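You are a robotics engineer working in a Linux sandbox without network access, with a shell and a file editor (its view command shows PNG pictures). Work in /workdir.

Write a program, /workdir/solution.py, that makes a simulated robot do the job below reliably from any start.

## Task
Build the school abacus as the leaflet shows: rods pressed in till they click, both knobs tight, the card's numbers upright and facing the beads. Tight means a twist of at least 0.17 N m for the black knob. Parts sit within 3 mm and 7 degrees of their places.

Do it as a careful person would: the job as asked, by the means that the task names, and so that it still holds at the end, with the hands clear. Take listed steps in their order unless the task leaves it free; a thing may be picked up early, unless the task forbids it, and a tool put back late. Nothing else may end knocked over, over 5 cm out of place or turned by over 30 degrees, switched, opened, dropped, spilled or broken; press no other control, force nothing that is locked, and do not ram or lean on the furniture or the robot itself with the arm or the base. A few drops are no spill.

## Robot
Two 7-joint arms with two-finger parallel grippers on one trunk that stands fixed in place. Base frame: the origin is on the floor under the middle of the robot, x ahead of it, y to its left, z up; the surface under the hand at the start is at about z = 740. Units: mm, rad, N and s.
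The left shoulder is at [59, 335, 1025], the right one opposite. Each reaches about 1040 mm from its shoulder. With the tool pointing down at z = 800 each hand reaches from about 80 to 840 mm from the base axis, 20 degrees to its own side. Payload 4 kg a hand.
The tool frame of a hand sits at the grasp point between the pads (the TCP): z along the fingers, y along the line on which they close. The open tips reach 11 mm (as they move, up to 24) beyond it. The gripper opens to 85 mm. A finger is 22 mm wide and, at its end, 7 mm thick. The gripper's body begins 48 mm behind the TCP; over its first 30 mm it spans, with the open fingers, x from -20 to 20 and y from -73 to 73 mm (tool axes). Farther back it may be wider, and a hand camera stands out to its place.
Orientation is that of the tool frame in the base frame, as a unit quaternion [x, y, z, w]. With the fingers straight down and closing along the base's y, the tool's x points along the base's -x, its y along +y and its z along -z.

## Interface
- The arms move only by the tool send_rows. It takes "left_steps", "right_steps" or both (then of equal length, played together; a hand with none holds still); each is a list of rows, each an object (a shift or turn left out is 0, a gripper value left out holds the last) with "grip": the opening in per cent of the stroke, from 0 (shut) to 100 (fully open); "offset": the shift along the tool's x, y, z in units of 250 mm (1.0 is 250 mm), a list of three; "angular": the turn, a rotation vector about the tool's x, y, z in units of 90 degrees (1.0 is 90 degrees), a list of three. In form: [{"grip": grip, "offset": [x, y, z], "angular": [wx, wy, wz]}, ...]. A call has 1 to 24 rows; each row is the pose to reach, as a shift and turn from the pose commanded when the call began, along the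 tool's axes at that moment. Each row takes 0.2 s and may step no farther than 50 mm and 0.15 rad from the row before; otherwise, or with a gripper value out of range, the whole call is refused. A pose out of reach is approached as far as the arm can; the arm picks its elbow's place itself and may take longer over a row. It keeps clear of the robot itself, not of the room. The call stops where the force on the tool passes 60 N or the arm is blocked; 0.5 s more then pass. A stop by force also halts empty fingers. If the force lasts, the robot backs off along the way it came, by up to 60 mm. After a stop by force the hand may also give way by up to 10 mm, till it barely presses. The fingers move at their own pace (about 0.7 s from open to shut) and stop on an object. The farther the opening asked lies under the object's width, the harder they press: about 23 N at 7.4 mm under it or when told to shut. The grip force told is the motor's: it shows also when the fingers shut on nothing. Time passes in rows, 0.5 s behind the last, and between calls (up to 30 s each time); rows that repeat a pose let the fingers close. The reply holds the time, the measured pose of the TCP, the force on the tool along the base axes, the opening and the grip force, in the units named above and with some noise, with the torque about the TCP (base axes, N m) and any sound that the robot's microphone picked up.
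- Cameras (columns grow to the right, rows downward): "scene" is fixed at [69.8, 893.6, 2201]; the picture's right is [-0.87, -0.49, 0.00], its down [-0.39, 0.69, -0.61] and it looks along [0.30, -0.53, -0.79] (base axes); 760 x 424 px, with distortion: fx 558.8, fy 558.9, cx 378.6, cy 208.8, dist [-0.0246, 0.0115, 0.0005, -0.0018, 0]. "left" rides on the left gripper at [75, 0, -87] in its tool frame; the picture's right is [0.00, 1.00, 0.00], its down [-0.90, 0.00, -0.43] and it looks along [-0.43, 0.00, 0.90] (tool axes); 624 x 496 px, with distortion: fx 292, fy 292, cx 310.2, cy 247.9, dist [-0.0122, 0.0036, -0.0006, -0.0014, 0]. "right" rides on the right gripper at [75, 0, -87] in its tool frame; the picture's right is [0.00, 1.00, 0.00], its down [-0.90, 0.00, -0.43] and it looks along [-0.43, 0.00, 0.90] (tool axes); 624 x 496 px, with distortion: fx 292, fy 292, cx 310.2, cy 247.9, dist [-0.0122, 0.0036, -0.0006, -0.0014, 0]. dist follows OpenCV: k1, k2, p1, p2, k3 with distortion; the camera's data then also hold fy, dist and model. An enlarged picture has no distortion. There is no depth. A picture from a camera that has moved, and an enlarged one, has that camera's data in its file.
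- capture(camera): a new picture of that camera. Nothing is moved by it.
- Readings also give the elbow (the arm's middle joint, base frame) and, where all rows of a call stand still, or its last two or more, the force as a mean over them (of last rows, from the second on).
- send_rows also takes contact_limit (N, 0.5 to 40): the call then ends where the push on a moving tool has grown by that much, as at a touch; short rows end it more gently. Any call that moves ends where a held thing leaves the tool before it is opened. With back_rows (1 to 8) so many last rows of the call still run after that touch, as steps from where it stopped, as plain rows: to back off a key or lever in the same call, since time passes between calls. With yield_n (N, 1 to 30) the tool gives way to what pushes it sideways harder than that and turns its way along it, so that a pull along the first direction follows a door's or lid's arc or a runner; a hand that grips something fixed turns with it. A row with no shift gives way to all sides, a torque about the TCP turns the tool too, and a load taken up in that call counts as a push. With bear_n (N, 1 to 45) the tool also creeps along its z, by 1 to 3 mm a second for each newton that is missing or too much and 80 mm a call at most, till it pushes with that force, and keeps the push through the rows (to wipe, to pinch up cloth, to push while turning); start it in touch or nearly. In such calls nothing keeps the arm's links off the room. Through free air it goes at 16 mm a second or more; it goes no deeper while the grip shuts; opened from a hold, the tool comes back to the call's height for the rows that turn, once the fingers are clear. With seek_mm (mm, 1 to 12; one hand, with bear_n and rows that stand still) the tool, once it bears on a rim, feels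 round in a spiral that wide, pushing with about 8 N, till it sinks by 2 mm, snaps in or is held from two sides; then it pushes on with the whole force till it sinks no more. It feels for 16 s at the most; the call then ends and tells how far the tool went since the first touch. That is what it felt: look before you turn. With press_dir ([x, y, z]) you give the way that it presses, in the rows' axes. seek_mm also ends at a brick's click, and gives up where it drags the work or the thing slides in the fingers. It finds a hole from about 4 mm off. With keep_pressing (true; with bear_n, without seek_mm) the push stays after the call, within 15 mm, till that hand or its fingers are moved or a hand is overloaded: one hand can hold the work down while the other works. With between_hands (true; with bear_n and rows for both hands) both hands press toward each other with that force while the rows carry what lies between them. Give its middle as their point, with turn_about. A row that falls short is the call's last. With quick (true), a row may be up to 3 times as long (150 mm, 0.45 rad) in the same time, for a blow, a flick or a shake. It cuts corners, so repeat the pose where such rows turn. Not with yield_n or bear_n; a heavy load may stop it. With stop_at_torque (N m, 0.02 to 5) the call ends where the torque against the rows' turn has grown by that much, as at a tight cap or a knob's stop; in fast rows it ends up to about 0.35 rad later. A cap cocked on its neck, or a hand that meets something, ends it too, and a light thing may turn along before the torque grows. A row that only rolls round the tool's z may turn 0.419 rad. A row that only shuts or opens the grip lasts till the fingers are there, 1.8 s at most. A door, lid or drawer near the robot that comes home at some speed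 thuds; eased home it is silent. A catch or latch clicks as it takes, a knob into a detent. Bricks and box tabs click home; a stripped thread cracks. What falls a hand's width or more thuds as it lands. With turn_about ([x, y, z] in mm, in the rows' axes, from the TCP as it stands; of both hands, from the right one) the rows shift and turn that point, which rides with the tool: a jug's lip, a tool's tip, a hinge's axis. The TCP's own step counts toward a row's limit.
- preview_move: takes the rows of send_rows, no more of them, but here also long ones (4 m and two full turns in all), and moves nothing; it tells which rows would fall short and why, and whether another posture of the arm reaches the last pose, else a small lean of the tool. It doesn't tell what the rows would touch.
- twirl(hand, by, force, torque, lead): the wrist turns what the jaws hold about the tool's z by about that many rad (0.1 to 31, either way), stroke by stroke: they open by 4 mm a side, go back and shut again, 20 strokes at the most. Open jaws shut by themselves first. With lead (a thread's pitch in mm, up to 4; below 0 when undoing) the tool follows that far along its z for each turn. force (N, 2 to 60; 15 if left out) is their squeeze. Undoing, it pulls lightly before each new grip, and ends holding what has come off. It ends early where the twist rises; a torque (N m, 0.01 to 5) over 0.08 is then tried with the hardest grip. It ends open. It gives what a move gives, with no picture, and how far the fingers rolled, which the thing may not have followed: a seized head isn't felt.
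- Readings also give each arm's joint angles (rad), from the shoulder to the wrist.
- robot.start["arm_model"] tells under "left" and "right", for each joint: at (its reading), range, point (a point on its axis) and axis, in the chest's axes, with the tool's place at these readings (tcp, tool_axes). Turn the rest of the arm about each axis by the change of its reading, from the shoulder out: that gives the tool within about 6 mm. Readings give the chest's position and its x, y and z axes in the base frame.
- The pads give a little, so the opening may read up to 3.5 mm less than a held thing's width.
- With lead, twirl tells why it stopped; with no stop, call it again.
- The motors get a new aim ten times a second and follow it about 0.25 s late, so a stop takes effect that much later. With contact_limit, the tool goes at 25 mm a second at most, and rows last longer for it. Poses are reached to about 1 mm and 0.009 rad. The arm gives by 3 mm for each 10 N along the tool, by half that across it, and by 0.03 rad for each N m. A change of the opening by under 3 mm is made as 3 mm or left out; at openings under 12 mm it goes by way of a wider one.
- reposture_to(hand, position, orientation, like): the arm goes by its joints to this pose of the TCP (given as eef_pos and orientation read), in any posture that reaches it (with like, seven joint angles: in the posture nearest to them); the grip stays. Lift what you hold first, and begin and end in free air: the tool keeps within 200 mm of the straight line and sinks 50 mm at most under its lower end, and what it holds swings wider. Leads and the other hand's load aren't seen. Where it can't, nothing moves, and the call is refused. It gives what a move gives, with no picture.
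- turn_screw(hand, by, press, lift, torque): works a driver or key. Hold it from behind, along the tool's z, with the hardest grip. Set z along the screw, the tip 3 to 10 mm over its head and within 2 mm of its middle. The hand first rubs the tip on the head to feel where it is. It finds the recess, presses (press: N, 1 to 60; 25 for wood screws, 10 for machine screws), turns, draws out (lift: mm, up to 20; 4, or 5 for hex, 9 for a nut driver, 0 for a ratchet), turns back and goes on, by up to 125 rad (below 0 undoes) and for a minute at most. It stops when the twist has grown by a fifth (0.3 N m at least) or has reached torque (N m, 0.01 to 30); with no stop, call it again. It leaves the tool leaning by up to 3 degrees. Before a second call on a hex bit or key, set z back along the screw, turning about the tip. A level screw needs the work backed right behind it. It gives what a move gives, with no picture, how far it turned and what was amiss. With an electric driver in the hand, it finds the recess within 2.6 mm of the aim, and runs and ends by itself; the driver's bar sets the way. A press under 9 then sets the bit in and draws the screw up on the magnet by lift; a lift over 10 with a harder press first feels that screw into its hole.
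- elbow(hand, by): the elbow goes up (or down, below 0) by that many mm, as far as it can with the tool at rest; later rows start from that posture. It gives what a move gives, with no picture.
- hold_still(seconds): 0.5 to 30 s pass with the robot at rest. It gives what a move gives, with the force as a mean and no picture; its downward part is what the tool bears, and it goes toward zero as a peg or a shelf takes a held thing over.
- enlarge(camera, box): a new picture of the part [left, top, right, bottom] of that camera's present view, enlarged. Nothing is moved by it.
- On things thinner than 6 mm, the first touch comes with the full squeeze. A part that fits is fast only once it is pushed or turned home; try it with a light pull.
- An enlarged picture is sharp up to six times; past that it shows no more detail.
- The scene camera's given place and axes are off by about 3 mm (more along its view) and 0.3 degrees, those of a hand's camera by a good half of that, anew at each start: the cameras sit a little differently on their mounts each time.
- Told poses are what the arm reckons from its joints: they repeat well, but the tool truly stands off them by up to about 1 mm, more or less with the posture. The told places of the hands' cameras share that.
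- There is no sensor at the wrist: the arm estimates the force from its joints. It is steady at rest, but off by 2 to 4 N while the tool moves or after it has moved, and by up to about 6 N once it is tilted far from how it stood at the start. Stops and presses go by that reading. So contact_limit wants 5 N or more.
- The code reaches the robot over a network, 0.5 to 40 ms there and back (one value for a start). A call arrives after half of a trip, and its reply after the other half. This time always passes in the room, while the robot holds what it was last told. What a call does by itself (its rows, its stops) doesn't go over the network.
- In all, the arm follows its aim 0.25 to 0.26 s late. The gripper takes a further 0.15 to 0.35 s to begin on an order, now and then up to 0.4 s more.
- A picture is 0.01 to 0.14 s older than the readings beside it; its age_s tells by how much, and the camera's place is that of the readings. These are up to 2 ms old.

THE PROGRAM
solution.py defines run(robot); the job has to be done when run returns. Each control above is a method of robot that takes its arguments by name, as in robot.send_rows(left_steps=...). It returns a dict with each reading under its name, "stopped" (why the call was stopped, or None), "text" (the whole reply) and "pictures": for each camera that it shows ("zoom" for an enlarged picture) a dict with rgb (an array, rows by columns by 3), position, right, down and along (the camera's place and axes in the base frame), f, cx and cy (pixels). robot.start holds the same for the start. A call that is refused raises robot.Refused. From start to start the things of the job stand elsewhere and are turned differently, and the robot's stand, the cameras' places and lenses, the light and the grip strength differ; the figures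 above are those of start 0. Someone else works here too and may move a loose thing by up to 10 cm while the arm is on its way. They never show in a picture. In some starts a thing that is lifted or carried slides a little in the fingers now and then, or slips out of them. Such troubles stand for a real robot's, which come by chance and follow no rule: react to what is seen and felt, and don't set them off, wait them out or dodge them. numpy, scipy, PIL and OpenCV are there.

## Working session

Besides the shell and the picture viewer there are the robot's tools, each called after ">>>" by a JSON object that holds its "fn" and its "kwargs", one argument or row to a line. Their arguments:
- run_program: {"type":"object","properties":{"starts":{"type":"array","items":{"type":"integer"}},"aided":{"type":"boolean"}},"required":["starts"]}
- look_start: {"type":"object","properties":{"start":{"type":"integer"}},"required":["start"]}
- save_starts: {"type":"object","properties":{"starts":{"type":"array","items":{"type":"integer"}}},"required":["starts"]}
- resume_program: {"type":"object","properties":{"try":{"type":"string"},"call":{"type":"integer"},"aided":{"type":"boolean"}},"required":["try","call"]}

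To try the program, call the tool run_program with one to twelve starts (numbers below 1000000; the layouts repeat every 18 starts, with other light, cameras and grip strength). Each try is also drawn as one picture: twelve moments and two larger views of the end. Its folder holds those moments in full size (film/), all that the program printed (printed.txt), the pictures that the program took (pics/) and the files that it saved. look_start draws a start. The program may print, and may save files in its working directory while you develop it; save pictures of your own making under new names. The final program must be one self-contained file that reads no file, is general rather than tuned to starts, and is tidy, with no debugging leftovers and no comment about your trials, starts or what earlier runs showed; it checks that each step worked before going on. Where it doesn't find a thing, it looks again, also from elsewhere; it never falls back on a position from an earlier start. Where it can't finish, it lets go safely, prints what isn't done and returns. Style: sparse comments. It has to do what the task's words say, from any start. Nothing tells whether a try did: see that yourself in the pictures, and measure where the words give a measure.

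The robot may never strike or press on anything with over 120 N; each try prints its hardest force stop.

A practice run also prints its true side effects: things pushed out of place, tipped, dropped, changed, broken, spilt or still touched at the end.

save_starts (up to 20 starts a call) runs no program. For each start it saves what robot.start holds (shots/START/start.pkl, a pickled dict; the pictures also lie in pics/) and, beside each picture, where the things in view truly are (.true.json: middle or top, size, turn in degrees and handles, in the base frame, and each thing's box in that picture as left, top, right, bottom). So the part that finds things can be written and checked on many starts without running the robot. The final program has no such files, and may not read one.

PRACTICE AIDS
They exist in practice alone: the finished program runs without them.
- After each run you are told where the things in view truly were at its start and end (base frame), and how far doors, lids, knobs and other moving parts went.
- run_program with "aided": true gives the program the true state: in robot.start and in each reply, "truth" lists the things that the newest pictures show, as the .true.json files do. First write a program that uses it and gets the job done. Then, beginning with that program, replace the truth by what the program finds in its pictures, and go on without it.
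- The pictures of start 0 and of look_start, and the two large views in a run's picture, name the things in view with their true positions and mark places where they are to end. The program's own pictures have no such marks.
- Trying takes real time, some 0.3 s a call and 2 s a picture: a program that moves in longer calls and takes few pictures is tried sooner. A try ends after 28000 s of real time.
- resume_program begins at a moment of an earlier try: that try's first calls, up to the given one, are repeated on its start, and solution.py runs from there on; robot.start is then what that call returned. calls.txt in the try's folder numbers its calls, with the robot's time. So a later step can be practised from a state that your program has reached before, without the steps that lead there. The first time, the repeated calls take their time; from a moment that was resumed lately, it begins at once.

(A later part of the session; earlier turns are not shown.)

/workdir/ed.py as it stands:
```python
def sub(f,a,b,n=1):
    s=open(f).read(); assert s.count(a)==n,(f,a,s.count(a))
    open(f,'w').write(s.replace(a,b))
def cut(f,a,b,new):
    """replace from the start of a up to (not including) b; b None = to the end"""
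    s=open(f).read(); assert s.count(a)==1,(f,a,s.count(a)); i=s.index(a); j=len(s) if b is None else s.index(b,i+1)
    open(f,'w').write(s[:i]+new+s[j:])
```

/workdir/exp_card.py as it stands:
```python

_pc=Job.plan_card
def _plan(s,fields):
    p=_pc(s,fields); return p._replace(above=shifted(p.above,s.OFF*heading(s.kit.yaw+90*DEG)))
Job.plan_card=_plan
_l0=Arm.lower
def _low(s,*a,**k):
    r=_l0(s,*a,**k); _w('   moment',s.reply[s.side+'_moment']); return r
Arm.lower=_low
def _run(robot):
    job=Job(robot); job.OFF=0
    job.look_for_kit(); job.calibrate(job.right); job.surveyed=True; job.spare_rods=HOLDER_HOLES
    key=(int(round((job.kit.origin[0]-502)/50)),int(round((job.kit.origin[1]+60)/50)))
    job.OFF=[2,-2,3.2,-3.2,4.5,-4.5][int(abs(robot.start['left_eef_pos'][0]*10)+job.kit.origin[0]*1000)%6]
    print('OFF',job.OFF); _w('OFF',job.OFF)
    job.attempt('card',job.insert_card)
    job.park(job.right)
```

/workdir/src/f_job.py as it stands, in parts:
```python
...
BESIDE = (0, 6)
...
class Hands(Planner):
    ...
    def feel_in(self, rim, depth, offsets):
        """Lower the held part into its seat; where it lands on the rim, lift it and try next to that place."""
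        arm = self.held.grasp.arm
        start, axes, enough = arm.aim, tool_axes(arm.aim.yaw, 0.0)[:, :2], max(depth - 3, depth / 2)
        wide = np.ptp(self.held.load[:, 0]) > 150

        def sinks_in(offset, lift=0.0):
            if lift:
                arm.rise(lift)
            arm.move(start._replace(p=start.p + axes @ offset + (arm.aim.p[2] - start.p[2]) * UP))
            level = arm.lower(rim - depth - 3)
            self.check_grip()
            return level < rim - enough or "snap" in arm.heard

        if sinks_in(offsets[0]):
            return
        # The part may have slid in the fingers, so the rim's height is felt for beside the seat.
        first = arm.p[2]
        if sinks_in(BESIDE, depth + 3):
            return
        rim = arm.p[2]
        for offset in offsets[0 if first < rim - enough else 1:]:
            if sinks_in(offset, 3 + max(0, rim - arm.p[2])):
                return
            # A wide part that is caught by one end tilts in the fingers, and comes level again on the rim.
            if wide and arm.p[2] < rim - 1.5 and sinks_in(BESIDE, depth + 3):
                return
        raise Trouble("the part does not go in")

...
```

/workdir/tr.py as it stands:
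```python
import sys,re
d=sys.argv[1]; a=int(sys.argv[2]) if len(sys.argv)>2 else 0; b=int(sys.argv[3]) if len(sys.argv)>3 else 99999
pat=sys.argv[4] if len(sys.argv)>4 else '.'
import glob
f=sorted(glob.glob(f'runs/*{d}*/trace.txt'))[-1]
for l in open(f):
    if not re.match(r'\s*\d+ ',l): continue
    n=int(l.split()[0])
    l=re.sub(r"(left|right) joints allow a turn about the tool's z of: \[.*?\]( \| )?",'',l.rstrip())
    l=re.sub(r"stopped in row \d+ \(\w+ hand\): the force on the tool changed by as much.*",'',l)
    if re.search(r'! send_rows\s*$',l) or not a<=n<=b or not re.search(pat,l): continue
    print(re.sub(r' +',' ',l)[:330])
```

>>> {"fn": "run_program", "kwargs": {
  "starts": [112,108,109,110,111,113,116,117]
}}

```text
start 112: the program crashed; ended at 259 s after 143 calls; force stops 0; side effects: none; picture: runs/030_start112/film.png
truly, at the start (base frame, mm): red bead middle [457.0, 233.0, 753.0], turned 77.0 degrees; red bead middle [779.0, 383.0, 747.0], turned -178.0 degrees; red bead middle [453.0, 478.0, 747.0], turned 68.0 degrees; yellow bead middle [701.0, 66.0, 759.0], turned 171.0 degrees; yellow bead middle [694.0, 188.0, 759.0], turned 83.0 degrees; green bead middle [732.0, 395.0, 759.0], turned 32.0 degrees; green bead middle [454.0, 121.0, 747.0], turned 28.0 degrees; green bead middle [584.0, 374.0, 759.0], turned -81.0 degrees; green bead middle [696.0, 464.0, 759.0], turned -54.0 degrees; blue bead middle [648.0, 383.0, 759.0], turned -97.0 degrees; blue bead middle [451.0, 315.0, 747.0], turned -56.0 degrees; top rail middle [510.0, 90.0, 765.0], turned -90.0 degrees; number card middle [693.0, -180.0, 814.0], turned -90.0 degrees; steel rod middle [516.0, -111.0, 798.0], turned -90.0 degrees; steel rod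 middle [516.0, -157.0, 798.0], turned -90.0 degrees; steel rod middle [516.0, -204.0, 798.0], turned -90.0 degrees
truly, at the end (base frame, mm): red bead middle [457.0, 233.0, 753.0], turned 77.0 degrees; red bead middle [779.0, 383.0, 747.0], turned -178.0 degrees; red bead middle [453.0, 478.0, 747.0], turned 68.0 degrees; yellow bead middle [701.0, 66.0, 759.0], turned 171.0 degrees; yellow bead middle [694.0, 188.0, 759.0], turned 83.0 degrees; green bead middle [732.0, 395.0, 759.0], turned 32.0 degrees; green bead middle [454.0, 121.0, 747.0], turned 28.0 degrees; green bead middle [584.0, 374.0, 759.0], turned -80.0 degrees; green bead middle [696.0, 464.0, 759.0], turned -54.0 degrees; blue bead middle [648.0, 383.0, 759.0], turned -96.0 degrees; blue bead middle [451.0, 315.0, 747.0], turned -56.0 degrees; top rail middle [510.0, 90.0, 765.0], turned -90.0 degrees; number card middle [637.0, 84.0, 830.0], turned -90.0 degrees; steel rod middle [516.0, -111.0, 798.0], turned -90.0 degrees; steel rod middle [516.0, -157.0, 798.0], turned -90.0 degrees; steel rod middle [516.0, -204.0, 798.0], turned -90.0 degrees
OFF -4.5
card: the card is not down in its slot
card: the card is not down in its slot
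card: the card is not down in its slot
card: the card is not down in its slot
card: the card is not down in its slot
card: the card is not down in its slot
card: the card is not down in its slot
card: the card is not down in its slot
real 599 sim 259.4 calls 143
Traceback (most recent call last):
  File "solution.py", line 1859, in run
    try: _run(_Robot(robot))
         ~~~~^^^^^^^^^^^^^^^
  File "solution.py", line 1877, in _run
    job.attempt('card',job.insert_card)
    ~~~~~~~~~~~^^^^^^^^^^^^^^^^^^^^^^^^
  File "solution.py", line 1834, in g
    try: r=f(s,*a,**k)
           ~^^^^^^^^^^
  File "solution.py", line 1318, in attempt
    raise Trouble(f"{what} did not come off")
<run_path>.Trouble: card did not come off

start 108: the program ran to its end; ended at 58 s after 31 calls; force stops 0; side effects: none; picture: runs/030_start108/film.png
truly, at the start (base frame, mm): red bead middle [553.0, 244.0, 759.0], turned -9.0 degrees; red bead middle [713.0, 293.0, 751.0], turned 56.0 degrees; red bead middle [411.0, 65.0, 753.0], turned -75.0 degrees; yellow bead middle [488.0, 336.0, 747.0], turned 134.0 degrees; yellow bead middle [656.0, 266.0, 759.0], turned 162.0 degrees; green bead middle [731.0, 212.0, 747.0], turned 38.0 degrees; green bead middle [401.0, 220.0, 747.0], turned 69.0 degrees; green bead middle [476.0, 234.0, 759.0], turned 78.0 degrees; green bead middle [648.0, 48.0, 759.0], turned 95.0 degrees; blue bead middle [398.0, 305.0, 747.0], turned -116.0 degrees; blue bead middle [631.0, 127.0, 759.0], turned 88.0 degrees; top rail middle [460.0, -60.0, 765.0], turned -90.0 degrees; number card middle [643.0, -330.0, 814.0], turned -90.0 degrees; steel rod middle [467.0, -261.0, 798.0], turned -90.0 degrees; steel rod middle [467.0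, -307.0, 798.0], turned -90.0 degrees; steel rod middle [467.0, -354.0, 798.0], turned -90.0 degrees
truly, at the end (base frame, mm): red bead middle [553.0, 244.0, 759.0], turned -9.0 degrees; red bead middle [713.0, 293.0, 751.0], turned 56.0 degrees; red bead middle [411.0, 65.0, 753.0], turned -75.0 degrees; yellow bead middle [488.0, 336.0, 747.0], turned 134.0 degrees; yellow bead middle [656.0, 266.0, 759.0], turned 162.0 degrees; green bead middle [731.0, 212.0, 747.0], turned 38.0 degrees; green bead middle [401.0, 220.0, 747.0], turned 69.0 degrees; green bead middle [476.0, 234.0, 759.0], turned 78.0 degrees; green bead middle [648.0, 48.0, 759.0], turned 95.0 degrees; blue bead middle [398.0, 305.0, 747.0], turned -116.0 degrees; blue bead middle [631.0, 127.0, 759.0], turned 88.0 degrees; top rail middle [460.0, -60.0, 765.0], turned -90.0 degrees; number card middle [587.0, -62.0, 822.0], turned -90.0 degrees; steel rod middle [467.0, -261.0, 798.0], turned -90.0 degrees; steel rod middle [467.0, -307.0, 798.0], turned -90.0 degrees; steel rod middle [467.0, -354.0, 798.0], turned -90.0 degrees
OFF -3.2
real 130 sim 57.6 calls 31

start 109: the program ran to its end; ended at 98 s after 52 calls; force stops 0; side effects: none; picture: runs/030_start109/film.png
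truly, at the start (base frame, mm): red bead middle [548.0, 156.0, 759.0], turned -8.0 degrees; red bead middle [781.0, 230.0, 747.0], turned -179.0 degrees; red bead middle [485.0, 365.0, 747.0], turned -101.0 degrees; yellow bead middle [599.0, 346.0, 747.0], turned 136.0 degrees; yellow bead middle [496.0, 175.0, 759.0], turned 156.0 degrees; green bead middle [731.0, 313.0, 759.0], turned -148.0 degrees; green bead middle [492.0, 292.0, 759.0], turned -46.0 degrees; green bead middle [650.0, 366.0, 747.0], turned -119.0 degrees; green bead middle [721.0, 63.0, 759.0], turned 87.0 degrees; blue bead middle [720.0, -68.0, 759.0], turned -62.0 degrees; blue bead middle [690.0, 154.0, 759.0], turned -23.0 degrees; top rail middle [510.0, -60.0, 765.0], turned -90.0 degrees; number card middle [693.0, -330.0, 814.0], turned -90.0 degrees; steel rod middle [517.0, -261.0, 798.0], turned -90.0 degrees; steel rod middle [517.0, -307.0, 798.0], turned -90.0 degrees; steel rod middle [517.0, -354.0, 798.0], turned -90.0 degrees
truly, at the end (base frame, mm): red bead middle [548.0, 156.0, 759.0], turned -8.0 degrees; red bead middle [781.0, 230.0, 747.0], turned -179.0 degrees; red bead middle [485.0, 365.0, 747.0], turned -101.0 degrees; yellow bead middle [599.0, 346.0, 747.0], turned 136.0 degrees; yellow bead middle [496.0, 175.0, 759.0], turned 156.0 degrees; green bead middle [731.0, 313.0, 759.0], turned -148.0 degrees; green bead middle [492.0, 292.0, 759.0], turned -46.0 degrees; green bead middle [650.0, 366.0, 747.0], turned -119.0 degrees; green bead middle [721.0, 63.0, 759.0], turned 87.0 degrees; blue bead middle [720.0, -68.0, 759.0], turned -62.0 degrees; blue bead middle [690.0, 154.0, 759.0], turned -23.0 degrees; top rail middle [510.0, -60.0, 765.0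], turned -90.0 degrees; number card middle [637.0, -58.0, 822.0], turned -90.0 degrees; steel rod middle [517.0, -261.0, 798.0], turned -90.0 degrees; steel rod middle [517.0, -307.0, 798.0], turned -90.0 degrees; steel rod middle [517.0, -354.0, 798.0], turned -90.0 degrees
OFF 2
real 225 sim 97.5 calls 52

start 110: the program ran to its end; ended at 138 s after 83 calls; force stops 0; side effects: none; picture: runs/030_start110/film.png
truly, at the start (base frame, mm): red bead middle [664.0, 239.0, 747.0], turned -116.0 degrees; red bead middle [627.0, 408.0, 759.0], turned 25.0 degrees; red bead middle [515.0, 487.0, 747.0], turned 7.0 degrees; yellow bead middle [386.0, 329.0, 759.0], turned 150.0 degrees; yellow bead middle [578.0, 490.0, 747.0], turned -120.0 degrees; green bead middle [627.0, 495.0, 747.0], turned -166.0 degrees; green bead middle [348.0, 126.0, 747.0], turned 18.0 degrees; green bead middle [623.0, 102.0, 759.0], turned 69.0 degrees; green bead middle [614.0, 238.0, 759.0], turned 6.0 degrees; blue bead middle [607.0, 173.0, 759.0], turned -44.0 degrees; blue bead middle [545.0, 263.0, 759.0], turned -22.0 degrees; top rail middle [410.0, 90.0, 765.0], turned -90.0 degrees; number card middle [593.0, -180.0, 814.0], turned -90.0 degrees; steel rod middle [417.0, -111.0, 798.0], turned -90.0 degrees; steel rod middle [417.0, -157.0, 798.0], turned -90.0 degrees; steel rod middle [417.0, -204.0, 798.0], turned -90.0 degrees
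truly, at the end (base frame, mm): red bead middle [664.0, 239.0, 747.0], turned -116.0 degrees; red bead middle [627.0, 408.0, 759.0], turned 25.0 degrees; red bead middle [515.0, 487.0, 747.0], turned 7.0 degrees; yellow bead middle [386.0, 329.0, 759.0], turned 150.0 degrees; yellow bead middle [578.0, 490.0, 747.0], turned -120.0 degrees; green bead middle [627.0, 495.0, 747.0], turned -166.0 degrees; green bead middle [348.0, 126.0, 747.0], turned 18.0 degrees; green bead middle [623.0, 102.0, 759.0], turned 69.0 degrees; green bead middle [614.0, 238.0, 759.0], turned 6.0 degrees; blue bead middle [607.0, 173.0, 759.0], turned -44.0 degrees; blue bead middle [545.0, 263.0, 759.0], turned -22.0 degrees; top rail middle [410.0, 90.0, 765.0], turned -90.0 degrees; number card middle [537.0, 88.0, 822.0], turned -90.0 degrees; steel rod middle [417.0, -111.0, 798.0], turned -90.0 degrees; steel rod middle [417.0, -157.0, 798.0], turned -90.0 degrees; steel rod middle [417.0, -204.0, 798.0], turned -90.0 degrees
OFF -4.5
real 392 sim 138.1 calls 83

start 111: the program ran to its end; ended at 116 s after 67 calls; force stops 0; side effects: none; picture: runs/030_start111/film.png
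truly, at the start (base frame, mm): red bead middle [710.0, 96.0, 759.0], turned -39.0 degrees; red bead middle [799.0, 235.0, 747.0], turned -123.0 degrees; red bead middle [461.0, 163.0, 753.0], turned 77.0 degrees; yellow bead middle [631.0, 155.0, 759.0], turned -88.0 degrees; yellow bead middle [640.0, 294.0, 759.0], turned -170.0 degrees; green bead middle [770.0, 298.0, 747.0], turned -101.0 degrees; green bead middle [678.0, 246.0, 759.0], turned 87.0 degrees; green bead middle [524.0, 290.0, 759.0], turned 143.0 degrees; green bead middle [477.0, 394.0, 747.0], turned 162.0 degrees; blue bead middle [601.0, 384.0, 747.0], turned 59.0 degrees; blue bead middle [694.0, 302.0, 759.0], turned 17.0 degrees; top rail middle [510.0, -10.0, 765.0], turned -90.0 degrees; number card middle [693.0, -280.0, 814.0], turned -90.0 degrees; steel rod middle [516.0, -211.0, 798.0], turned -90.0 degrees; steel rod middle [516.0, -257.0, 798.0], turned -90.0 degrees; steel rod middle [516.0, -304.0, 798.0], turned -90.0 degrees
truly, at the end (base frame, mm): red bead middle [710.0, 96.0, 759.0], turned -39.0 degrees; red bead middle [799.0, 235.0, 747.0], turned -123.0 degrees; red bead middle [461.0, 163.0, 752.0], turned 76.0 degrees; yellow bead middle [631.0, 155.0, 759.0], turned -88.0 degrees; yellow bead middle [640.0, 294.0, 759.0], turned -170.0 degrees; green bead middle [770.0, 298.0, 747.0], turned -101.0 degrees; green bead middle [678.0, 246.0, 759.0], turned 87.0 degrees; green bead middle [524.0, 290.0, 759.0], turned 143.0 degrees; green bead middle [477.0, 394.0, 747.0], turned 162.0 degrees; blue bead middle [601.0, 384.0, 747.0], turned 59.0 degrees; blue bead middle [694.0, 302.0, 759.0], turned 17.0 degrees; top rail middle [510.0, -10.0, 765.0], turned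 -90.0 degrees; number card middle [637.0, -12.0, 822.0], turned -90.0 degrees; steel rod middle [516.0, -211.0, 798.0], turned -90.0 degrees; steel rod middle [516.0, -257.0, 798.0], turned -90.0 degrees; steel rod middle [516.0, -304.0, 798.0], turned -90.0 degrees
OFF -2
real 309 sim 115.5 calls 67

start 113: the program ran to its end; ended at 97 s after 53 calls; force stops 0; side effects: none; picture: runs/030_start113/film.png
truly, at the start (base frame, mm): red bead middle [657.0, 223.0, 759.0], turned -155.0 degrees; red bead middle [708.0, 447.0, 753.0], turned -83.0 degrees; red bead middle [472.0, 327.0, 759.0], turned -169.0 degrees; yellow bead middle [566.0, 535.0, 753.0], turned 178.0 degrees; yellow bead middle [544.0, 320.0, 759.0], turned -5.0 degrees; green bead middle [698.0, 530.0, 752.0], turned -120.0 degrees; green bead middle [639.0, 502.0, 759.0], turned 107.0 degrees; green bead middle [398.0, 313.0, 747.0], turned 99.0 degrees; green bead middle [639.0, 351.0, 759.0], turned -26.0 degrees; blue bead middle [388.0, 202.0, 747.0], turned -61.0 degrees; blue bead middle [514.0, 532.0, 752.0], turned 107.0 degrees; top rail middle [460.0, 140.0, 765.0], turned -90.0 degrees; number card middle [643.0, -130.0, 814.0], turned -90.0 degrees; steel rod middle [467.0, -61.0, 798.0], turned -90.0 degrees; steel rod middle [467.0, -107.0, 798.0], turned -90.0 degrees; steel rod middle [467.0, -154.0, 798.0], turned -90.0 degrees
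truly, at the end (base frame, mm): red bead middle [657.0, 223.0, 759.0], turned -155.0 degrees; red bead middle [708.0, 447.0, 753.0], turned -82.0 degrees; red bead middle [472.0, 327.0, 759.0], turned -169.0 degrees; yellow bead middle [566.0, 535.0, 753.0], turned 178.0 degrees; yellow bead middle [544.0, 320.0, 759.0], turned -5.0 degrees; green bead middle [698.0, 530.0, 752.0], turned -120.0 degrees; green bead middle [639.0, 502.0, 759.0], turned 107.0 degrees; green bead middle [398.0, 313.0, 747.0], turned 99.0 degrees; green bead middle [639.0, 351.0, 759.0], turned -26.0 degrees; blue bead middle [388.0, 202.0, 747.0], turned -61.0 degrees; blue bead middle [514.0, 532.0, 752.0], turned 107.0 degrees; top rail middle [460.0, 140.0, 765.0], turned -90.0 degrees; number card middle [587.0, 142.0, 822.0], turned -90.0 degrees; steel rod middle [466.0, -61.0, 798.0], turned -90.0 degrees; steel rod middle [466.0, -107.0, 798.0], turned -90.0 degrees; steel rod middle [467.0, -154.0, 798.0], turned -90.0 degrees
OFF 3.2
real 239 sim 96.8 calls 53

start 116: the program ran to its end; ended at 73 s after 37 calls; force stops 0; side effects: none; picture: runs/030_start116/film.png
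truly, at the start (base frame, mm): red bead middle [403.0, 22.0, 747.0], turned 143.0 degrees; red bead middle [726.0, 124.0, 747.0], turned 30.0 degrees; red bead middle [492.0, 338.0, 747.0], turned 62.0 degrees; yellow bead middle [518.0, 288.0, 759.0], turned -149.0 degrees; yellow bead middle [439.0, 208.0, 759.0], turned -14.0 degrees; green bead middle [738.0, 218.0, 747.0], turned -133.0 degrees; green bead middle [436.0, 357.0, 747.0], turned 53.0 degrees; green bead middle [648.0, 292.0, 759.0], turned -101.0 degrees; green bead middle [587.0, 355.0, 747.0], turned -111.0 degrees; blue bead middle [409.0, 290.0, 752.0], turned 107.0 degrees; blue bead middle [643.0, 134.0, 759.0], turned -57.0 degrees; top rail middle [460.0, -60.0, 765.0], turned -90.0 degrees; number card middle [643.0, -330.0, 814.0], turned -90.0 degrees; steel rod middle [467.0, -261.0, 798.0], turned -90.0 degrees; steel rod middle [467.0, -307.0, 798.0], turned -90.0 degrees; steel rod middle [467.0, -354.0, 798.0], turned -90.0 degrees
truly, at the end (base frame, mm): red bead middle [403.0, 22.0, 747.0], turned 143.0 degrees; red bead middle [726.0, 124.0, 747.0], turned 30.0 degrees; red bead middle [492.0, 338.0, 747.0], turned 62.0 degrees; yellow bead middle [518.0, 288.0, 759.0], turned -149.0 degrees; yellow bead middle [439.0, 208.0, 759.0], turned -14.0 degrees; green bead middle [738.0, 218.0, 747.0], turned -133.0 degrees; green bead middle [436.0, 357.0, 747.0], turned 53.0 degrees; green bead middle [648.0, 292.0, 759.0], turned -101.0 degrees; green bead middle [587.0, 355.0, 747.0], turned -111.0 degrees; blue bead middle [409.0, 290.0, 752.0], turned 107.0 degrees; blue bead middle [643.0, 134.0, 759.0], turned -57.0 degrees; top rail middle [460.0, -60.0, 765.0],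 turned -90.0 degrees; number card middle [587.0, -61.0, 822.0], turned -90.0 degrees; steel rod middle [467.0, -261.0, 798.0], turned -90.0 degrees; steel rod middle [467.0, -354.0, 798.0], turned -90.0 degrees; steel rod middle [467.0, -401.0, 798.0], turned -90.0 degrees
OFF -3.2
real 141 sim 73.2 calls 37

start 117: the program ran to its end; ended at 60 s after 31 calls; force stops 0; side effects: none; picture: runs/030_start117/film.png
truly, at the start (base frame, mm): red bead middle [672.0, 79.0, 759.0], turned 95.0 degrees; red bead middle [665.0, 145.0, 759.0], turned -90.0 degrees; red bead middle [548.0, 333.0, 753.0], turned -4.0 degrees; yellow bead middle [675.0, 8.0, 759.0], turned 32.0 degrees; yellow bead middle [611.0, 365.0, 747.0], turned -2.0 degrees; green bead middle [715.0, 251.0, 747.0], turned 136.0 degrees; green bead middle [402.0, 260.0, 747.0], turned -52.0 degrees; green bead middle [412.0, 91.0, 753.0], turned 143.0 degrees; green bead middle [620.0, 118.0, 759.0], turned 6.0 degrees; blue bead middle [620.0, 218.0, 759.0], turned 64.0 degrees; blue bead middle [433.0, 318.0, 759.0], turned 158.0 degrees; top rail middle [460.0, -60.0, 765.0], turned -90.0 degrees; number card middle [643.0, -330.0, 814.0], turned -90.0 degrees; steel rod middle [467.0, -261.0, 798.0], turned -90.0 degrees; steel rod middle [467.0, -307.0, 798.0], turned -90.0 degrees; steel rod middle [467.0, -354.0, 798.0], turned -90.0 degrees
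truly, at the end (base frame, mm): red bead middle [672.0, 79.0, 759.0], turned 95.0 degrees; red bead middle [665.0, 145.0, 759.0], turned -90.0 degrees; red bead middle [548.0, 333.0, 753.0], turned -4.0 degrees; yellow bead middle [675.0, 8.0, 759.0], turned 32.0 degrees; yellow bead middle [611.0, 365.0, 747.0], turned -2.0 degrees; green bead middle [715.0, 251.0, 747.0], turned 136.0 degrees; green bead middle [402.0, 260.0, 747.0], turned -52.0 degrees; green bead middle [412.0, 91.0, 753.0], turned 143.0 degrees; green bead middle [620.0, 118.0, 759.0], turned 6.0 degrees; blue bead middle [620.0, 218.0, 759.0], turned 64.0 degrees; blue bead middle [433.0, 318.0, 759.0], turned 158.0 degrees; top rail middle [460.0, -60.0, 765.0], turned -90.0 degrees; number card middle [588.0, -61.0, 822.0], turned -90.0 degrees; steel rod middle [467.0, -261.0, 798.0], turned -90.0 degrees; steel rod middle [467.0, -401.0, 798.0], turned -90.0 degrees; black knob middle [601.0, -478.0, 749.0], turned 140.0 degrees
OFF -3.2
real 109 sim 59.9 calls 31
```

```bash
cd /workdir && for s in 112 110 111 113 109; do echo == $s;  python tr.py 030_start$s 0 99999 'OFF|find_card|take|grip|lower|feel_in|moment' | cut -c1-200 | awk '/moment/{printf " M%s\n", substr($0,index($0,"[")); next} /lower/{printf "%s", $0; next} {print}' | head -32; done
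```

```text
== 112
 11 21 OFF -4.5
 15 26 find_card pic15 -> K(91.0 -269.7 91.2) 0.07
 16 31 take G[r c10.0 (89.3 -269.7 85.0) y90 l30 hold[0. 0. 0.] gap34] . 24 16
 18 36 grip = 0 -> 3.1 at (89.0 -269.7 85.2) F[-0.8 -0.5 1.8]
 20 40 feel_in 880.86 14.00 .
 26 54 lower = (35.0 -4.2 99.0) z872.9 (asked 863.9) F[-1.9 -1.5 0.7] gap3.1 M[0.04, -0.1, 0.02]
 32 63 lower = (42.7 -5.3 106.5) z880.4 (asked 863.9) F[-0.2 -2.5 -0.3] gap2.9 M[0.39, -0.16, -0.04]
 36 68 lower = (36.9 -5.7 106.6) z880.5 (asked 863.4) F[ 0. -1.1 0.2] gap2.9 M[0.03, -0.15, 0.1]
 40 73 lower = (34.3 -5.8 105.5) z879.4 (asked 863.4) F[ 0.3 -1.7 -0.3] gap2.9 M[-0.05, 0.11, 0.18]
 44 78 lower = (36.7 -3.2 106.0) z879.9 (asked 863.4) F[-0.6 -2.2 1.3] gap2.9 M[0.11, -0.16, -0.08]
 48 84 lower = (34.9 -3.0 98.0) z871.9 (asked 863.4) F[-0.9 -2.2 -0.2] gap2.9 M[-0.04, -0.22, 0.19]
 53 91 lower = (41.9 -5.4 105.2) z879.1 (asked 863.4) F[-0.5 -1.3 -1.1] gap2.9 M[0.12, -0.13, 0.12]
 59 101 lower = (36.0 -7.5 97.2) z871.1 (asked 863.4) F[ 0.4 -2.2 -0.2] gap2.9 M[0.19, 0.21, 0.09]
 64 109 lower = (41.3 -3.3 104.8) z878.7 (asked 863.4) F[ 0.9 -1. 0.6] gap2.9 M[0.08, -0.03, 0.03]
 68 115 lower = (35.4 -1.5 95.9) z869.8 (asked 863.4) F[ 1.3 -0.9 -1.1] gap2.9 M[-0.07, -0.13, 0.17]
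 74 124 lower = (42.3 -5.7 105.0) z878.9 (asked 863.4) F[-1.3 -1. -1.1] gap2.9 M[0.3, -0.1, -0.09]
 79 130 lower = (37.7 -4.1 103.4) z877.3 (asked 863.4) F[-2.3 -1.2 0.1] gap2.9 M[0.18, -0.38, -0.09]
 83 137 lower = (42.0 -3.7 103.3) z877.2 (asked 863.4) F[-1.2 -3. -0.4] gap2.9 M[0.03, -0.13, 0.05]
 87 143 lower = (33.3 -2.4 94.8) z868.7 (asked 863.4) F[-1.8 -0.8 6.5] gap2.9 M[-0.12, -0.32, 0.04]
 87 143 feel_in = (33.3 -2.4 94.8)
 88 145 grip = 14 -> 13.9 at (33.2 -2.4 94.7) F[-1.5 -2.6 0.9]
 90 147 grip = 5.5 -> 6.0 at (34.7 -4.9 117.2) F[-1.1 -1.8 -1.9]
 94 155 find_card pic94 -> K(32.8 -3.7 106.2) 2.43
 97 162 grip = 5.5 -> 6.0 at (35.5 -5.0 117.3) F[ 0.3 -1.9 -1.3]
 101 170 find_card pic101 -> K(32.8 -3.8 106.2) 2.43
 104 177 grip = 5.5 -> 6.0 at (35.7 -4.7 117.4) F[ 0.2 -2.6 0.2]
 108 185 find_card pic108 -> K(32.8 -3.7 106.3) 2.39
 111 192 grip = 5.5 -> 6.0 at (35.5 -3.8 116.8) F[-0.5 -2.6 0.2]
 115 200 find_card pic115 -> K(33.0 -3.7 106.1) 2.41
 118 207 grip = 5.5 -> 5.5 at (35.4 -4.4 116.7) F[ 0. -2.5 -0.9]
 122 215 find_card pic122 -> K(32.7 -3.5 105.5) 2.39
 125 222 grip = 5.5 -> 5.5 at (35.6 -4.6 116.8) F[ 2. -1.8 0.7]
== 110
 11 21 OFF -4.5
 15 25 find_card pic15 -> K(90.9 -270.2 90.7) 0.18
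 16 29 take G[r c8.0 (89.3 -270.2 85.0) y90 l0 hold[0. 0. 0.] gap34] . 24 16
 18 34 grip = 0 -> 3.2 at (89.0 -269.8 84.8) F[-1.6 -0.5 -0.6]
 20 38 feel_in 881.04 14.00 .
 24 49 lower = (35.8 -3.9 99.4) z873.4 (asked 864.0) F[ 0.2 -1. 1.5] gap2.8 M[0.1, 0.21, -0.08]
 28 55 lower = (41.8 -5.0 106.0) z880.0 (asked 864.0) F[ 0.7 -1.9 -0.2] gap2.8 M[0.48, 0.26, 0.03]
 32 60 lower = (36.0 -5.2 98.4) z872.4 (asked 863.0) F[ 0.1 -1. 0.9] gap2.8 M[0.15, 0.18, -0.06]
 36 66 lower = (41.9 -4.6 104.8) z878.8 (asked 863.0) F[-0.1 0.2 0.5] gap2.8 M[0.12, 0.05, -0.09]
 41 74 lower = (34.6 -4.7 97.3) z871.3 (asked 863.0) F[ 0.1 -0.1 0.6] gap2.8 M[0.06, -0.03, -0.17]
 46 81 lower = (41.8 -5.6 104.1) z878.1 (asked 863.0) F[-0.1 -1.3 1. ] gap2.8 M[0.23, -0.04, -0.06]
 50 86 lower = (37.1 -3.2 104.4) z878.4 (asked 863.0) F[ 0.1 -1.8 1.6] gap2.8 M[0.15, 0.09, -0.05]
 54 92 lower = (41.6 -4.3 104.1) z878.1 (asked 863.0) F[ 0.5 -0.6 2.6] gap2.8 M[0.21, 0.14, -0.06]
 58 97 lower = (34.7 -3.5 104.0) z878.0 (asked 863.0) F[ 0. -0.3 -1.6] gap2.8 M[0.03, 0.04, -0.05]
 62 103 lower = (42.1 -4.4 104.1) z878.1 (asked 863.0) F[ 0.9 -0.9 0.1] gap2.8 M[0.23, 0.05, -0.1]
 66 108 lower = (35.1 -6.6 96.7) z870.7 (asked 863.0) F[ 0. -1.3 0.4] gap2.8 M[0.22, 0.07, -0.13]
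 71 116 lower = (42.0 -4.9 103.0) z877.0 (asked 863.0) F[ 0.4 0. -0.1] gap2.8 M[-0.08, -0.04, -0.11]
 75 122 lower = (35.4 -1.6 89.4) z863.4 (asked 863.0) F[-0.5 -1.5 0.7] gap2.8 M[0.35, 0.14, -0.04]
 75 122 feel_in = (35.4 -1.6 89.4)
 76 123 grip = 14 -> 14.0 at (34.8 -1.8 88.5) F[ 0.7 -1.7 -0.5]
 78 126 grip = 5.5 -> 6.0 at (35.2 -5.0 116.3) F[ 1. -0.7 0.1]
 82 134 find_card pic82 -> K(33.2 -2.1 99.0) 0.23
== 111
 10 17 OFF -2
 14 22 find_card pic14 -> K(91.1 -269.4 90.6) -0.06
 15 26 take G[r c8.7 (89.3 -269.4 85.0) y90 l10 hold[0. 0. 0.] gap34] . 24 16
 17 31 grip = 0 -> 2.8 at (88.9 -269.3 84.4) F[-0.4 2.8 1.8]
 19 34 feel_in 880.88 14.00 .
 23 44 lower = (35.9 -1.8 106.1) z880.0 (asked 863.9) F[0.7 2.1 1.2] gap2.8 M[-0.53, 0.13, 0.2]
 27 50 lower = (41.6 -1.9 106.2) z880.1 (asked 863.9) F[0.5 0.9 2. ] gap2.8 M[-0.21, 0.17, 0.24]
 31 55 lower = (36.7 -3.3 106.2) z880.1 (asked 863.1) F[0.8 0.7 1.6] gap2.8 M[-0.16, 0.13, 0.29]
 37 64 lower = (34.4 0.2 98.4) z872.3 (asked 863.1) F[0.7 0.9 1.6] gap2.8 M[-0.28, 0.03, 0.08]
 44 74 lower = (42.2 -2.6 105.4) z879.3 (asked 863.1) F[0.2 1.9 0.3] gap2.8 M[-0.33, -0.06, 0.18]
 48 79 lower = (36.9 -0.7 105.4) z879.3 (asked 863.1) F[0.6 0.7 1.3] gap2.8 M[-0.16, 0.08, 0.21]
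 52 84 lower = (34.8 -0.8 91.3) z865.2 (asked 863.1) F[-0.5 0.9 5.8] gap2.8 M[-0.41, 0.06, 0.19]
 52 84 feel_in = (34.8 -0.8 91.3)
 53 85 grip = 14 -> 14.0 at (34.4 -1.2 88.7) F[0.1 0.2 0.6]
 55 88 grip = 5.5 -> 6.0 at (35.1 -2.3 116.9) F[ 0.1 2. -1.7]
 59 96 find_card pic59 -> K(26.5 -1.7 99.1) -0.07
 62 103 grip = 5.5 -> 6.0 at (35.7 -1.8 117.4) F[-0.6 1.8 0.6]
 66 111 find_card pic66 -> K(33.2 -1.3 99.0) -0.06
== 113
 11 21 OFF 3.2
 15 25 find_card pic15 -> K(91.6 -270.0 91.0) 0.08
 16 29 take G[r c9.3 (89.3 -270.0 85.0) y90 l20 hold[0. 0. 0.] gap34] . 24 16
 18 34 grip = 0 -> 2.7 at (89.0 -269.9 84.3) F[-1.4 -0.7 2.2]
 20 38 feel_in 880.87 14.00 .
 27 53 lower = (35.8 3.3 99.4) z873.3 (asked 863.9) F[-0.3 1. 2.9] gap2.7 M[0.07, 0.06, 0.04]
 31 58 lower = (41.6 3.7 105.2) z879.1 (asked 863.9) F[0.7 1.8 2.5] gap2.7 M[-0.19, 0.08, 0.24]
 35 63 lower = (37.0 1.6 105.2) z879.1 (asked 862.1) F[ 0.1 -0.2 2.7] gap2.7 M[0.21, 0.14, 0.1]
 38 67 lower = (34.8 1.9 91.2) z865.1 (asked 862.1) F[ 0.1 -0.9 5.9] gap2.7 M[-0.02, 0.03, 0.16]
 38 67 feel_in = (34.8 1.9 91.2)
 39 68 grip = 14 -> 14.0 at (34.9 1.9 91.1) F[-0.2 0.4 2.7]
 41 71 grip = 5.5 -> 5.9 at (35.2 3.0 117.3) F[ 0.1 -1.3 1.3]
 45 79 find_card pic45 -> K(43.6 2.0 98.5) 0.06
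 48 85 grip = 5.5 -> 5.9 at (34.8 3.0 116.3) F[-0.9 -1.5 2.2]
 52 93 find_card pic52 -> K(32.9 1.7 99.1) 0.07
== 109
 10 16 OFF 2
 14 22 find_card pic14 -> K(90.8 -269.8 90.9) 0.17
 15 26 take G[r c8.0 (89.3 -269.8 85.0) y90 l0 hold[0. 0. 0.] gap34] . 24 16
 17 30 grip = 0 -> 2.8 at (89.4 -270.1 85.2) F[-3.1 -0.4 1.8]
 19 34 feel_in 881.22 14.00 .
 23 44 lower = (35.7 2.0 93.1) z867.3 (asked 864.2) F[-2.4 1.5 5.7] gap2.8 M[-0.35, -0.43, -0.01]
 23 44 feel_in = (35.7 2.0 93.1)
 24 46 grip = 14 -> 14.0 at (35.6 1.9 93.0) F[-1.6 2. 1. ]
 26 48 grip = 5.5 -> 6.0 at (35.1 2.7 117.1) F[-1.7 0.8 0.4]
 30 56 find_card pic30 -> K(42.7 1.9 98.8) 0.13
 33 62 grip = 5.5 -> 6.0 at (35.7 1.9 117.1) F[-1. -0.7 0.5]
 37 69 find_card pic37 -> K(42.3 1.7 98.9) 0.10
 40 74 grip = 5.5 -> 6.0 at (34.4 1.5 116.8) F[-1.3 1.2 -1.4]
 44 81 find_card pic44 -> K(42.4 1.8 98.8) 0.21
 47 87 grip = 5.5 -> 6.0 at (34.5 1.7 117.0) F[-1.4 0.5 0.3]
 51 94 find_card pic51 -> K(32.1 1.5 99.2) 0.13
```

```bash
cd /workdir && python - <<'E'
from ed import *
f='src/f_job.py'
sub(f,'''            if wide and arm.p[2] < rim - 1.5 and sinks_in(BESIDE, depth + 3):
                return
''','''            if wide and arm.p[2] < rim - 1.5:
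                sinks_in(BESIDE, depth + 3)
                rim = arm.p[2]
''')
E
sed -i 's/\[2,-2,3.2,-3.2,4.5,-4.5\]/[-4.5,4.5,3.5,-3.5,4.5,-4.5]/' exp_card.py; cat src/*.py trace.py exp_card.py > solution.py; grep -n "def feel_in" -A36 src/f_job.py
```

```text
86:    def feel_in(self, rim, depth, offsets):
87-        """Lower the held part into its seat; where it lands on the rim, lift it and try next to that place."""
88-        arm = self.held.grasp.arm
89-        start, axes, enough = arm.aim, tool_axes(arm.aim.yaw, 0.0)[:, :2], max(depth - 3, depth / 2)
90-        wide = np.ptp(self.held.load[:, 0]) > 150
91-
92-        def sinks_in(offset, lift=0.0):
93-            if lift:
94-                arm.rise(lift)
95-            arm.move(start._replace(p=start.p + axes @ offset + (arm.aim.p[2] - start.p[2]) * UP))
96-            level = arm.lower(rim - depth - 3)
97-            self.check_grip()
98-            return level < rim - enough or "snap" in arm.heard
99-
100-        if sinks_in(offsets[0]):
101-            return
102-        # The part may have slid in the fingers, so the rim's height is felt for beside the seat.
103-        first = arm.p[2]
104-        if sinks_in(BESIDE, depth + 3):
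105-            return
106-        rim = arm.p[2]
107-        for offset in offsets[0 if first < rim - enough else 1:]:
108-            if sinks_in(offset, 3 + max(0, rim - arm.p[2])):
109-                return
110-            # A wide part that is caught by one end tilts in the fingers, and comes level again on the rim.
111-            if wide and arm.p[2] < rim - 1.5:
112-                sinks_in(BESIDE, depth + 3)
113-                rim = arm.p[2]
114-        raise Trouble("the part does not go in")
115-
116-    def push_home(self):
117-        """Press the held rod on till it clicks; the fingers keep it from leaning in its hole."""
118-        arm = self.held.grasp.arm
119-        start, room = arm.aim, self.relief().room(arm.aim, hand_points(6), 2) - 1
120-        for depth, force in ((10, 12), (22, 25)):
121-            if "snap" not in arm.heard:
122-                arm.move(shifted(start, -np.clip(room, 0, depth) * UP), pace=1.5, contact_limit=force)
```

>>> {"fn": "run_program", "kwargs": {
  "starts": [112,119,120,122]
}}

```text
start 112: the program ran to its end; ended at 85 s after 47 calls; force stops 0; side effects: none; picture: runs/031_start112/film.png
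truly, at the start (base frame, mm): red bead middle [457.0, 233.0, 753.0], turned 77.0 degrees; red bead middle [779.0, 383.0, 747.0], turned -178.0 degrees; red bead middle [453.0, 478.0, 747.0], turned 68.0 degrees; yellow bead middle [701.0, 66.0, 759.0], turned 171.0 degrees; yellow bead middle [694.0, 188.0, 759.0], turned 83.0 degrees; green bead middle [732.0, 395.0, 759.0], turned 32.0 degrees; green bead middle [454.0, 121.0, 747.0], turned 28.0 degrees; green bead middle [584.0, 374.0, 759.0], turned -81.0 degrees; green bead middle [696.0, 464.0, 759.0], turned -54.0 degrees; blue bead middle [648.0, 383.0, 759.0], turned -97.0 degrees; blue bead middle [451.0, 315.0, 747.0], turned -56.0 degrees; top rail middle [510.0, 90.0, 765.0], turned -90.0 degrees; number card middle [693.0, -180.0, 814.0], turned -90.0 degrees; steel rod middle [516.0, -111.0, 798.0], turned -90.0 degrees; steel rod middle [516.0, -157.0, 798.0], turned -90.0 degrees; steel rod middle [516.0, -204.0, 798.0], turned -90.0 degrees
truly, at the end (base frame, mm): red bead middle [457.0, 233.0, 753.0], turned 77.0 degrees; red bead middle [779.0, 383.0, 747.0], turned -178.0 degrees; red bead middle [453.0, 478.0, 747.0], turned 68.0 degrees; yellow bead middle [701.0, 66.0, 759.0], turned 171.0 degrees; yellow bead middle [694.0, 188.0, 759.0], turned 83.0 degrees; green bead middle [732.0, 395.0, 759.0], turned 32.0 degrees; green bead middle [454.0, 121.0, 747.0], turned 28.0 degrees; green bead middle [584.0, 374.0, 759.0], turned -80.0 degrees; green bead middle [696.0, 464.0, 759.0], turned -54.0 degrees; blue bead middle [648.0, 383.0, 759.0], turned -96.0 degrees; blue bead middle [451.0, 315.0, 747.0], turned -56.0 degrees; top rail middle [510.0, 90.0, 765.0], turned -90.0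 degrees; number card middle [637.0, 92.0, 822.0], turned -90.0 degrees; black knob middle [516.0, -327.0, 749.0], turned -78.0 degrees
OFF 4.5
real 213 sim 84.8 calls 47

start 119: the program ran to its end; ended at 140 s after 80 calls; force stops 0; side effects: none; picture: runs/031_start119/film.png
truly, at the start (base frame, mm): red bead middle [716.0, 107.0, 759.0], turned 83.0 degrees; red bead middle [729.0, 390.0, 759.0], turned 166.0 degrees; red bead middle [449.0, 220.0, 747.0], turned -1.0 degrees; yellow bead middle [749.0, 58.0, 759.0], turned -168.0 degrees; yellow bead middle [457.0, 328.0, 753.0], turned -84.0 degrees; green bead middle [793.0, 353.0, 747.0], turned 54.0 degrees; green bead middle [595.0, 298.0, 759.0], turned 66.0 degrees; green bead middle [716.0, 186.0, 759.0], turned -158.0 degrees; green bead middle [484.0, 441.0, 747.0], turned -108.0 degrees; blue bead middle [531.0, 352.0, 759.0], turned -6.0 degrees; blue bead middle [442.0, 122.0, 747.0], turned 94.0 degrees; top rail middle [510.0, 40.0, 765.0], turned -90.0 degrees; number card middle [693.0, -230.0, 814.0], turned -90.0 degrees; steel rod middle [517.0, -161.0, 798.0], turned -90.0 degrees; steel rod middle [517.0, -207.0, 798.0], turned -90.0 degrees; steel rod middle [517.0, -254.0, 798.0], turned -90.0 degrees
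truly, at the end (base frame, mm): red bead middle [716.0, 107.0, 759.0], turned 83.0 degrees; red bead middle [729.0, 390.0, 759.0], turned 166.0 degrees; red bead middle [449.0, 220.0, 747.0], turned -1.0 degrees; yellow bead middle [749.0, 58.0, 759.0], turned -168.0 degrees; yellow bead middle [457.0, 328.0, 753.0], turned -84.0 degrees; green bead middle [793.0, 353.0, 747.0], turned 54.0 degrees; green bead middle [595.0, 298.0, 759.0], turned 66.0 degrees; green bead middle [716.0, 186.0, 759.0], turned -158.0 degrees; green bead middle [484.0, 441.0, 747.0], turned -108.0 degrees; blue bead middle [531.0, 352.0, 759.0], turned -6.0 degrees; blue bead middle [442.0, 122.0, 747.0], turned 94.0 degrees; top rail middle [510.0, 40.0, 765.0], turned -90.0 degrees; number card middle [636.0, 42.0, 822.0], turned -90.0 degrees; steel rod middle [517.0, -161.0, 798.0], turned -90.0 degrees; steel rod middle [517.0, -207.0, 798.0], turned -90.0 degrees; steel rod middle [517.0, -254.0, 798.0], turned -90.0 degrees
OFF 4.5
real 361 sim 139.5 calls 80

start 120: the program crashed; ended at 286 s after 175 calls; force stops 0; side effects: none; picture: runs/031_start120/film.png
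truly, at the start (base frame, mm): red bead middle [707.0, 263.0, 759.0], turned 39.0 degrees; red bead middle [720.0, 323.0, 759.0], turned -132.0 degrees; red bead middle [589.0, 348.0, 759.0], turned 121.0 degrees; yellow bead middle [520.0, 254.0, 759.0], turned 76.0 degrees; yellow bead middle [668.0, 357.0, 759.0], turned -46.0 degrees; green bead middle [772.0, 349.0, 747.0], turned 83.0 degrees; green bead middle [497.0, 498.0, 747.0], turned 124.0 degrees; green bead middle [599.0, 402.0, 759.0], turned 57.0 degrees; green bead middle [458.0, 275.0, 752.0], turned 4.0 degrees; blue bead middle [703.0, 160.0, 759.0], turned -109.0 degrees; blue bead middle [621.0, 504.0, 747.0], turned -46.0 degrees; top rail middle [510.0, 90.0, 765.0], turned -90.0 degrees; number card middle [693.0, -180.0, 814.0], turned -90.0 degrees; steel rod middle [516.0, -111.0, 798.0], turned -90.0 degrees; steel rod middle [516.0, -157.0, 798.0], turned -90.0 degrees; steel rod middle [516.0, -204.0, 798.0], turned -90.0 degrees
truly, at the end (base frame, mm): red bead middle [707.0, 263.0, 759.0], turned 39.0 degrees; red bead middle [720.0, 323.0, 759.0], turned -132.0 degrees; red bead middle [589.0, 348.0, 759.0], turned 121.0 degrees; yellow bead middle [520.0, 254.0, 759.0], turned 76.0 degrees; yellow bead middle [668.0, 357.0, 759.0], turned -46.0 degrees; green bead middle [772.0, 349.0, 747.0], turned 83.0 degrees; green bead middle [497.0, 498.0, 747.0], turned 124.0 degrees; green bead middle [599.0, 402.0, 759.0], turned 57.0 degrees; green bead middle [458.0, 275.0, 752.0], turned 8.0 degrees; blue bead middle [703.0, 160.0, 759.0], turned -109.0 degrees; blue bead middle [621.0, 504.0, 747.0], turned -46.0 degrees; top rail middle [510.0, 90.0, 765.0], turned -90.0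 degrees; number card middle [637.0, 88.0, 829.0], turned -90.0 degrees; steel rod middle [516.0, -111.0, 798.0], turned -90.0 degrees; steel rod middle [516.0, -157.0, 798.0], turned -90.0 degrees; steel rod middle [516.0, -204.0, 798.0], turned -90.0 degrees
OFF -4.5
card: the card is not down in its slot
card: the card is not down in its slot
card: the card is not down in its slot
card: the card is not down in its slot
card: the card is not down in its slot
card: the card is not down in its slot
card: the card is not down in its slot
card: the card is not down in its slot
real 750 sim 286.4 calls 175
Traceback (most recent call last):
  File "solution.py", line 1860, in run
    try: _run(_Robot(robot))
         ~~~~^^^^^^^^^^^^^^^
  File "solution.py", line 1878, in _run
    job.attempt('card',job.insert_card)
    ~~~~~~~~~~~^^^^^^^^^^^^^^^^^^^^^^^^
  File "solution.py", line 1835, in g
    try: r=f(s,*a,**k)
           ~^^^^^^^^^^
  File "solution.py", line 1318, in attempt
    raise Trouble(f"{what} did not come off")
<run_path>.Trouble: card did not come off

start 122: the program crashed; ended at 312 s after 186 calls; force stops 0; side effects: none; picture: runs/031_start122/film.png
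truly, at the start (base frame, mm): red bead middle [741.0, 300.0, 759.0], turned -54.0 degrees; red bead middle [839.0, 382.0, 747.0], turned 44.0 degrees; red bead middle [535.0, 367.0, 759.0], turned 88.0 degrees; yellow bead middle [504.0, 92.0, 753.0], turned 101.0 degrees; yellow bead middle [641.0, 450.0, 759.0], turned -92.0 degrees; green bead middle [772.0, 404.0, 759.0], turned -93.0 degrees; green bead middle [808.0, 162.0, 753.0], turned -76.0 degrees; green bead middle [733.0, 227.0, 759.0], turned -53.0 degrees; green bead middle [814.0, 216.0, 747.0], turned 151.0 degrees; blue bead middle [777.0, 105.0, 759.0], turned -118.0 degrees; blue bead middle [560.0, 469.0, 759.0], turned 108.0 degrees; top rail middle [560.0, 90.0, 765.0], turned -90.0 degrees; number card middle [743.0, -180.0, 814.0], turned -90.0 degrees; steel rod middle [567.0, -111.0, 798.0], turned -90.0 degrees; steel rod middle [567.0, -157.0, 798.0], turned -90.0 degrees; steel rod middle [567.0, -204.0, 798.0], turned -90.0 degrees
truly, at the end (base frame, mm): red bead middle [741.0, 300.0, 759.0], turned -54.0 degrees; red bead middle [839.0, 382.0, 747.0], turned 44.0 degrees; red bead middle [535.0, 367.0, 759.0], turned 88.0 degrees; yellow bead middle [504.0, 92.0, 753.0], turned 101.0 degrees; yellow bead middle [641.0, 450.0, 759.0], turned -92.0 degrees; green bead middle [772.0, 404.0, 759.0], turned -93.0 degrees; green bead middle [809.0, 162.0, 753.0], turned -75.0 degrees; green bead middle [733.0, 227.0, 759.0], turned -53.0 degrees; green bead middle [814.0, 216.0, 747.0], turned 151.0 degrees; blue bead middle [777.0, 105.0, 759.0], turned -118.0 degrees; blue bead middle [560.0, 469.0, 759.0], turned 108.0 degrees; top rail middle [560.0, 90.0, 765.0], turned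 -90.0 degrees; number card middle [687.0, 87.0, 829.0], turned -90.0 degrees; steel rod middle [566.0, -111.0, 798.0], turned -90.0 degrees; steel rod middle [566.0, -157.0, 798.0], turned -90.0 degrees; black knob middle [708.0, -205.0, 761.0], turned -164.0 degrees
OFF -4.5
card: the card is not down in its slot
card: the card is not down in its slot
card: the card is not down in its slot
card: the card is not down in its slot
card: the card is not down in its slot
card: the card is not down in its slot
card: the card is not down in its slot
card: the card is not down in its slot
real 858 sim 312.1 calls 186
Traceback (most recent call last):
  File "solution.py", line 1860, in run
    try: _run(_Robot(robot))
         ~~~~^^^^^^^^^^^^^^^
  File "solution.py", line 1878, in _run
    job.attempt('card',job.insert_card)
    ~~~~~~~~~~~^^^^^^^^^^^^^^^^^^^^^^^^
  File "solution.py", line 1835, in g
    try: r=f(s,*a,**k)
           ~^^^^^^^^^^
  File "solution.py", line 1318, in attempt
    raise Trouble(f"{what} did not come off")
<run_path>.Trouble: card did not come off
```

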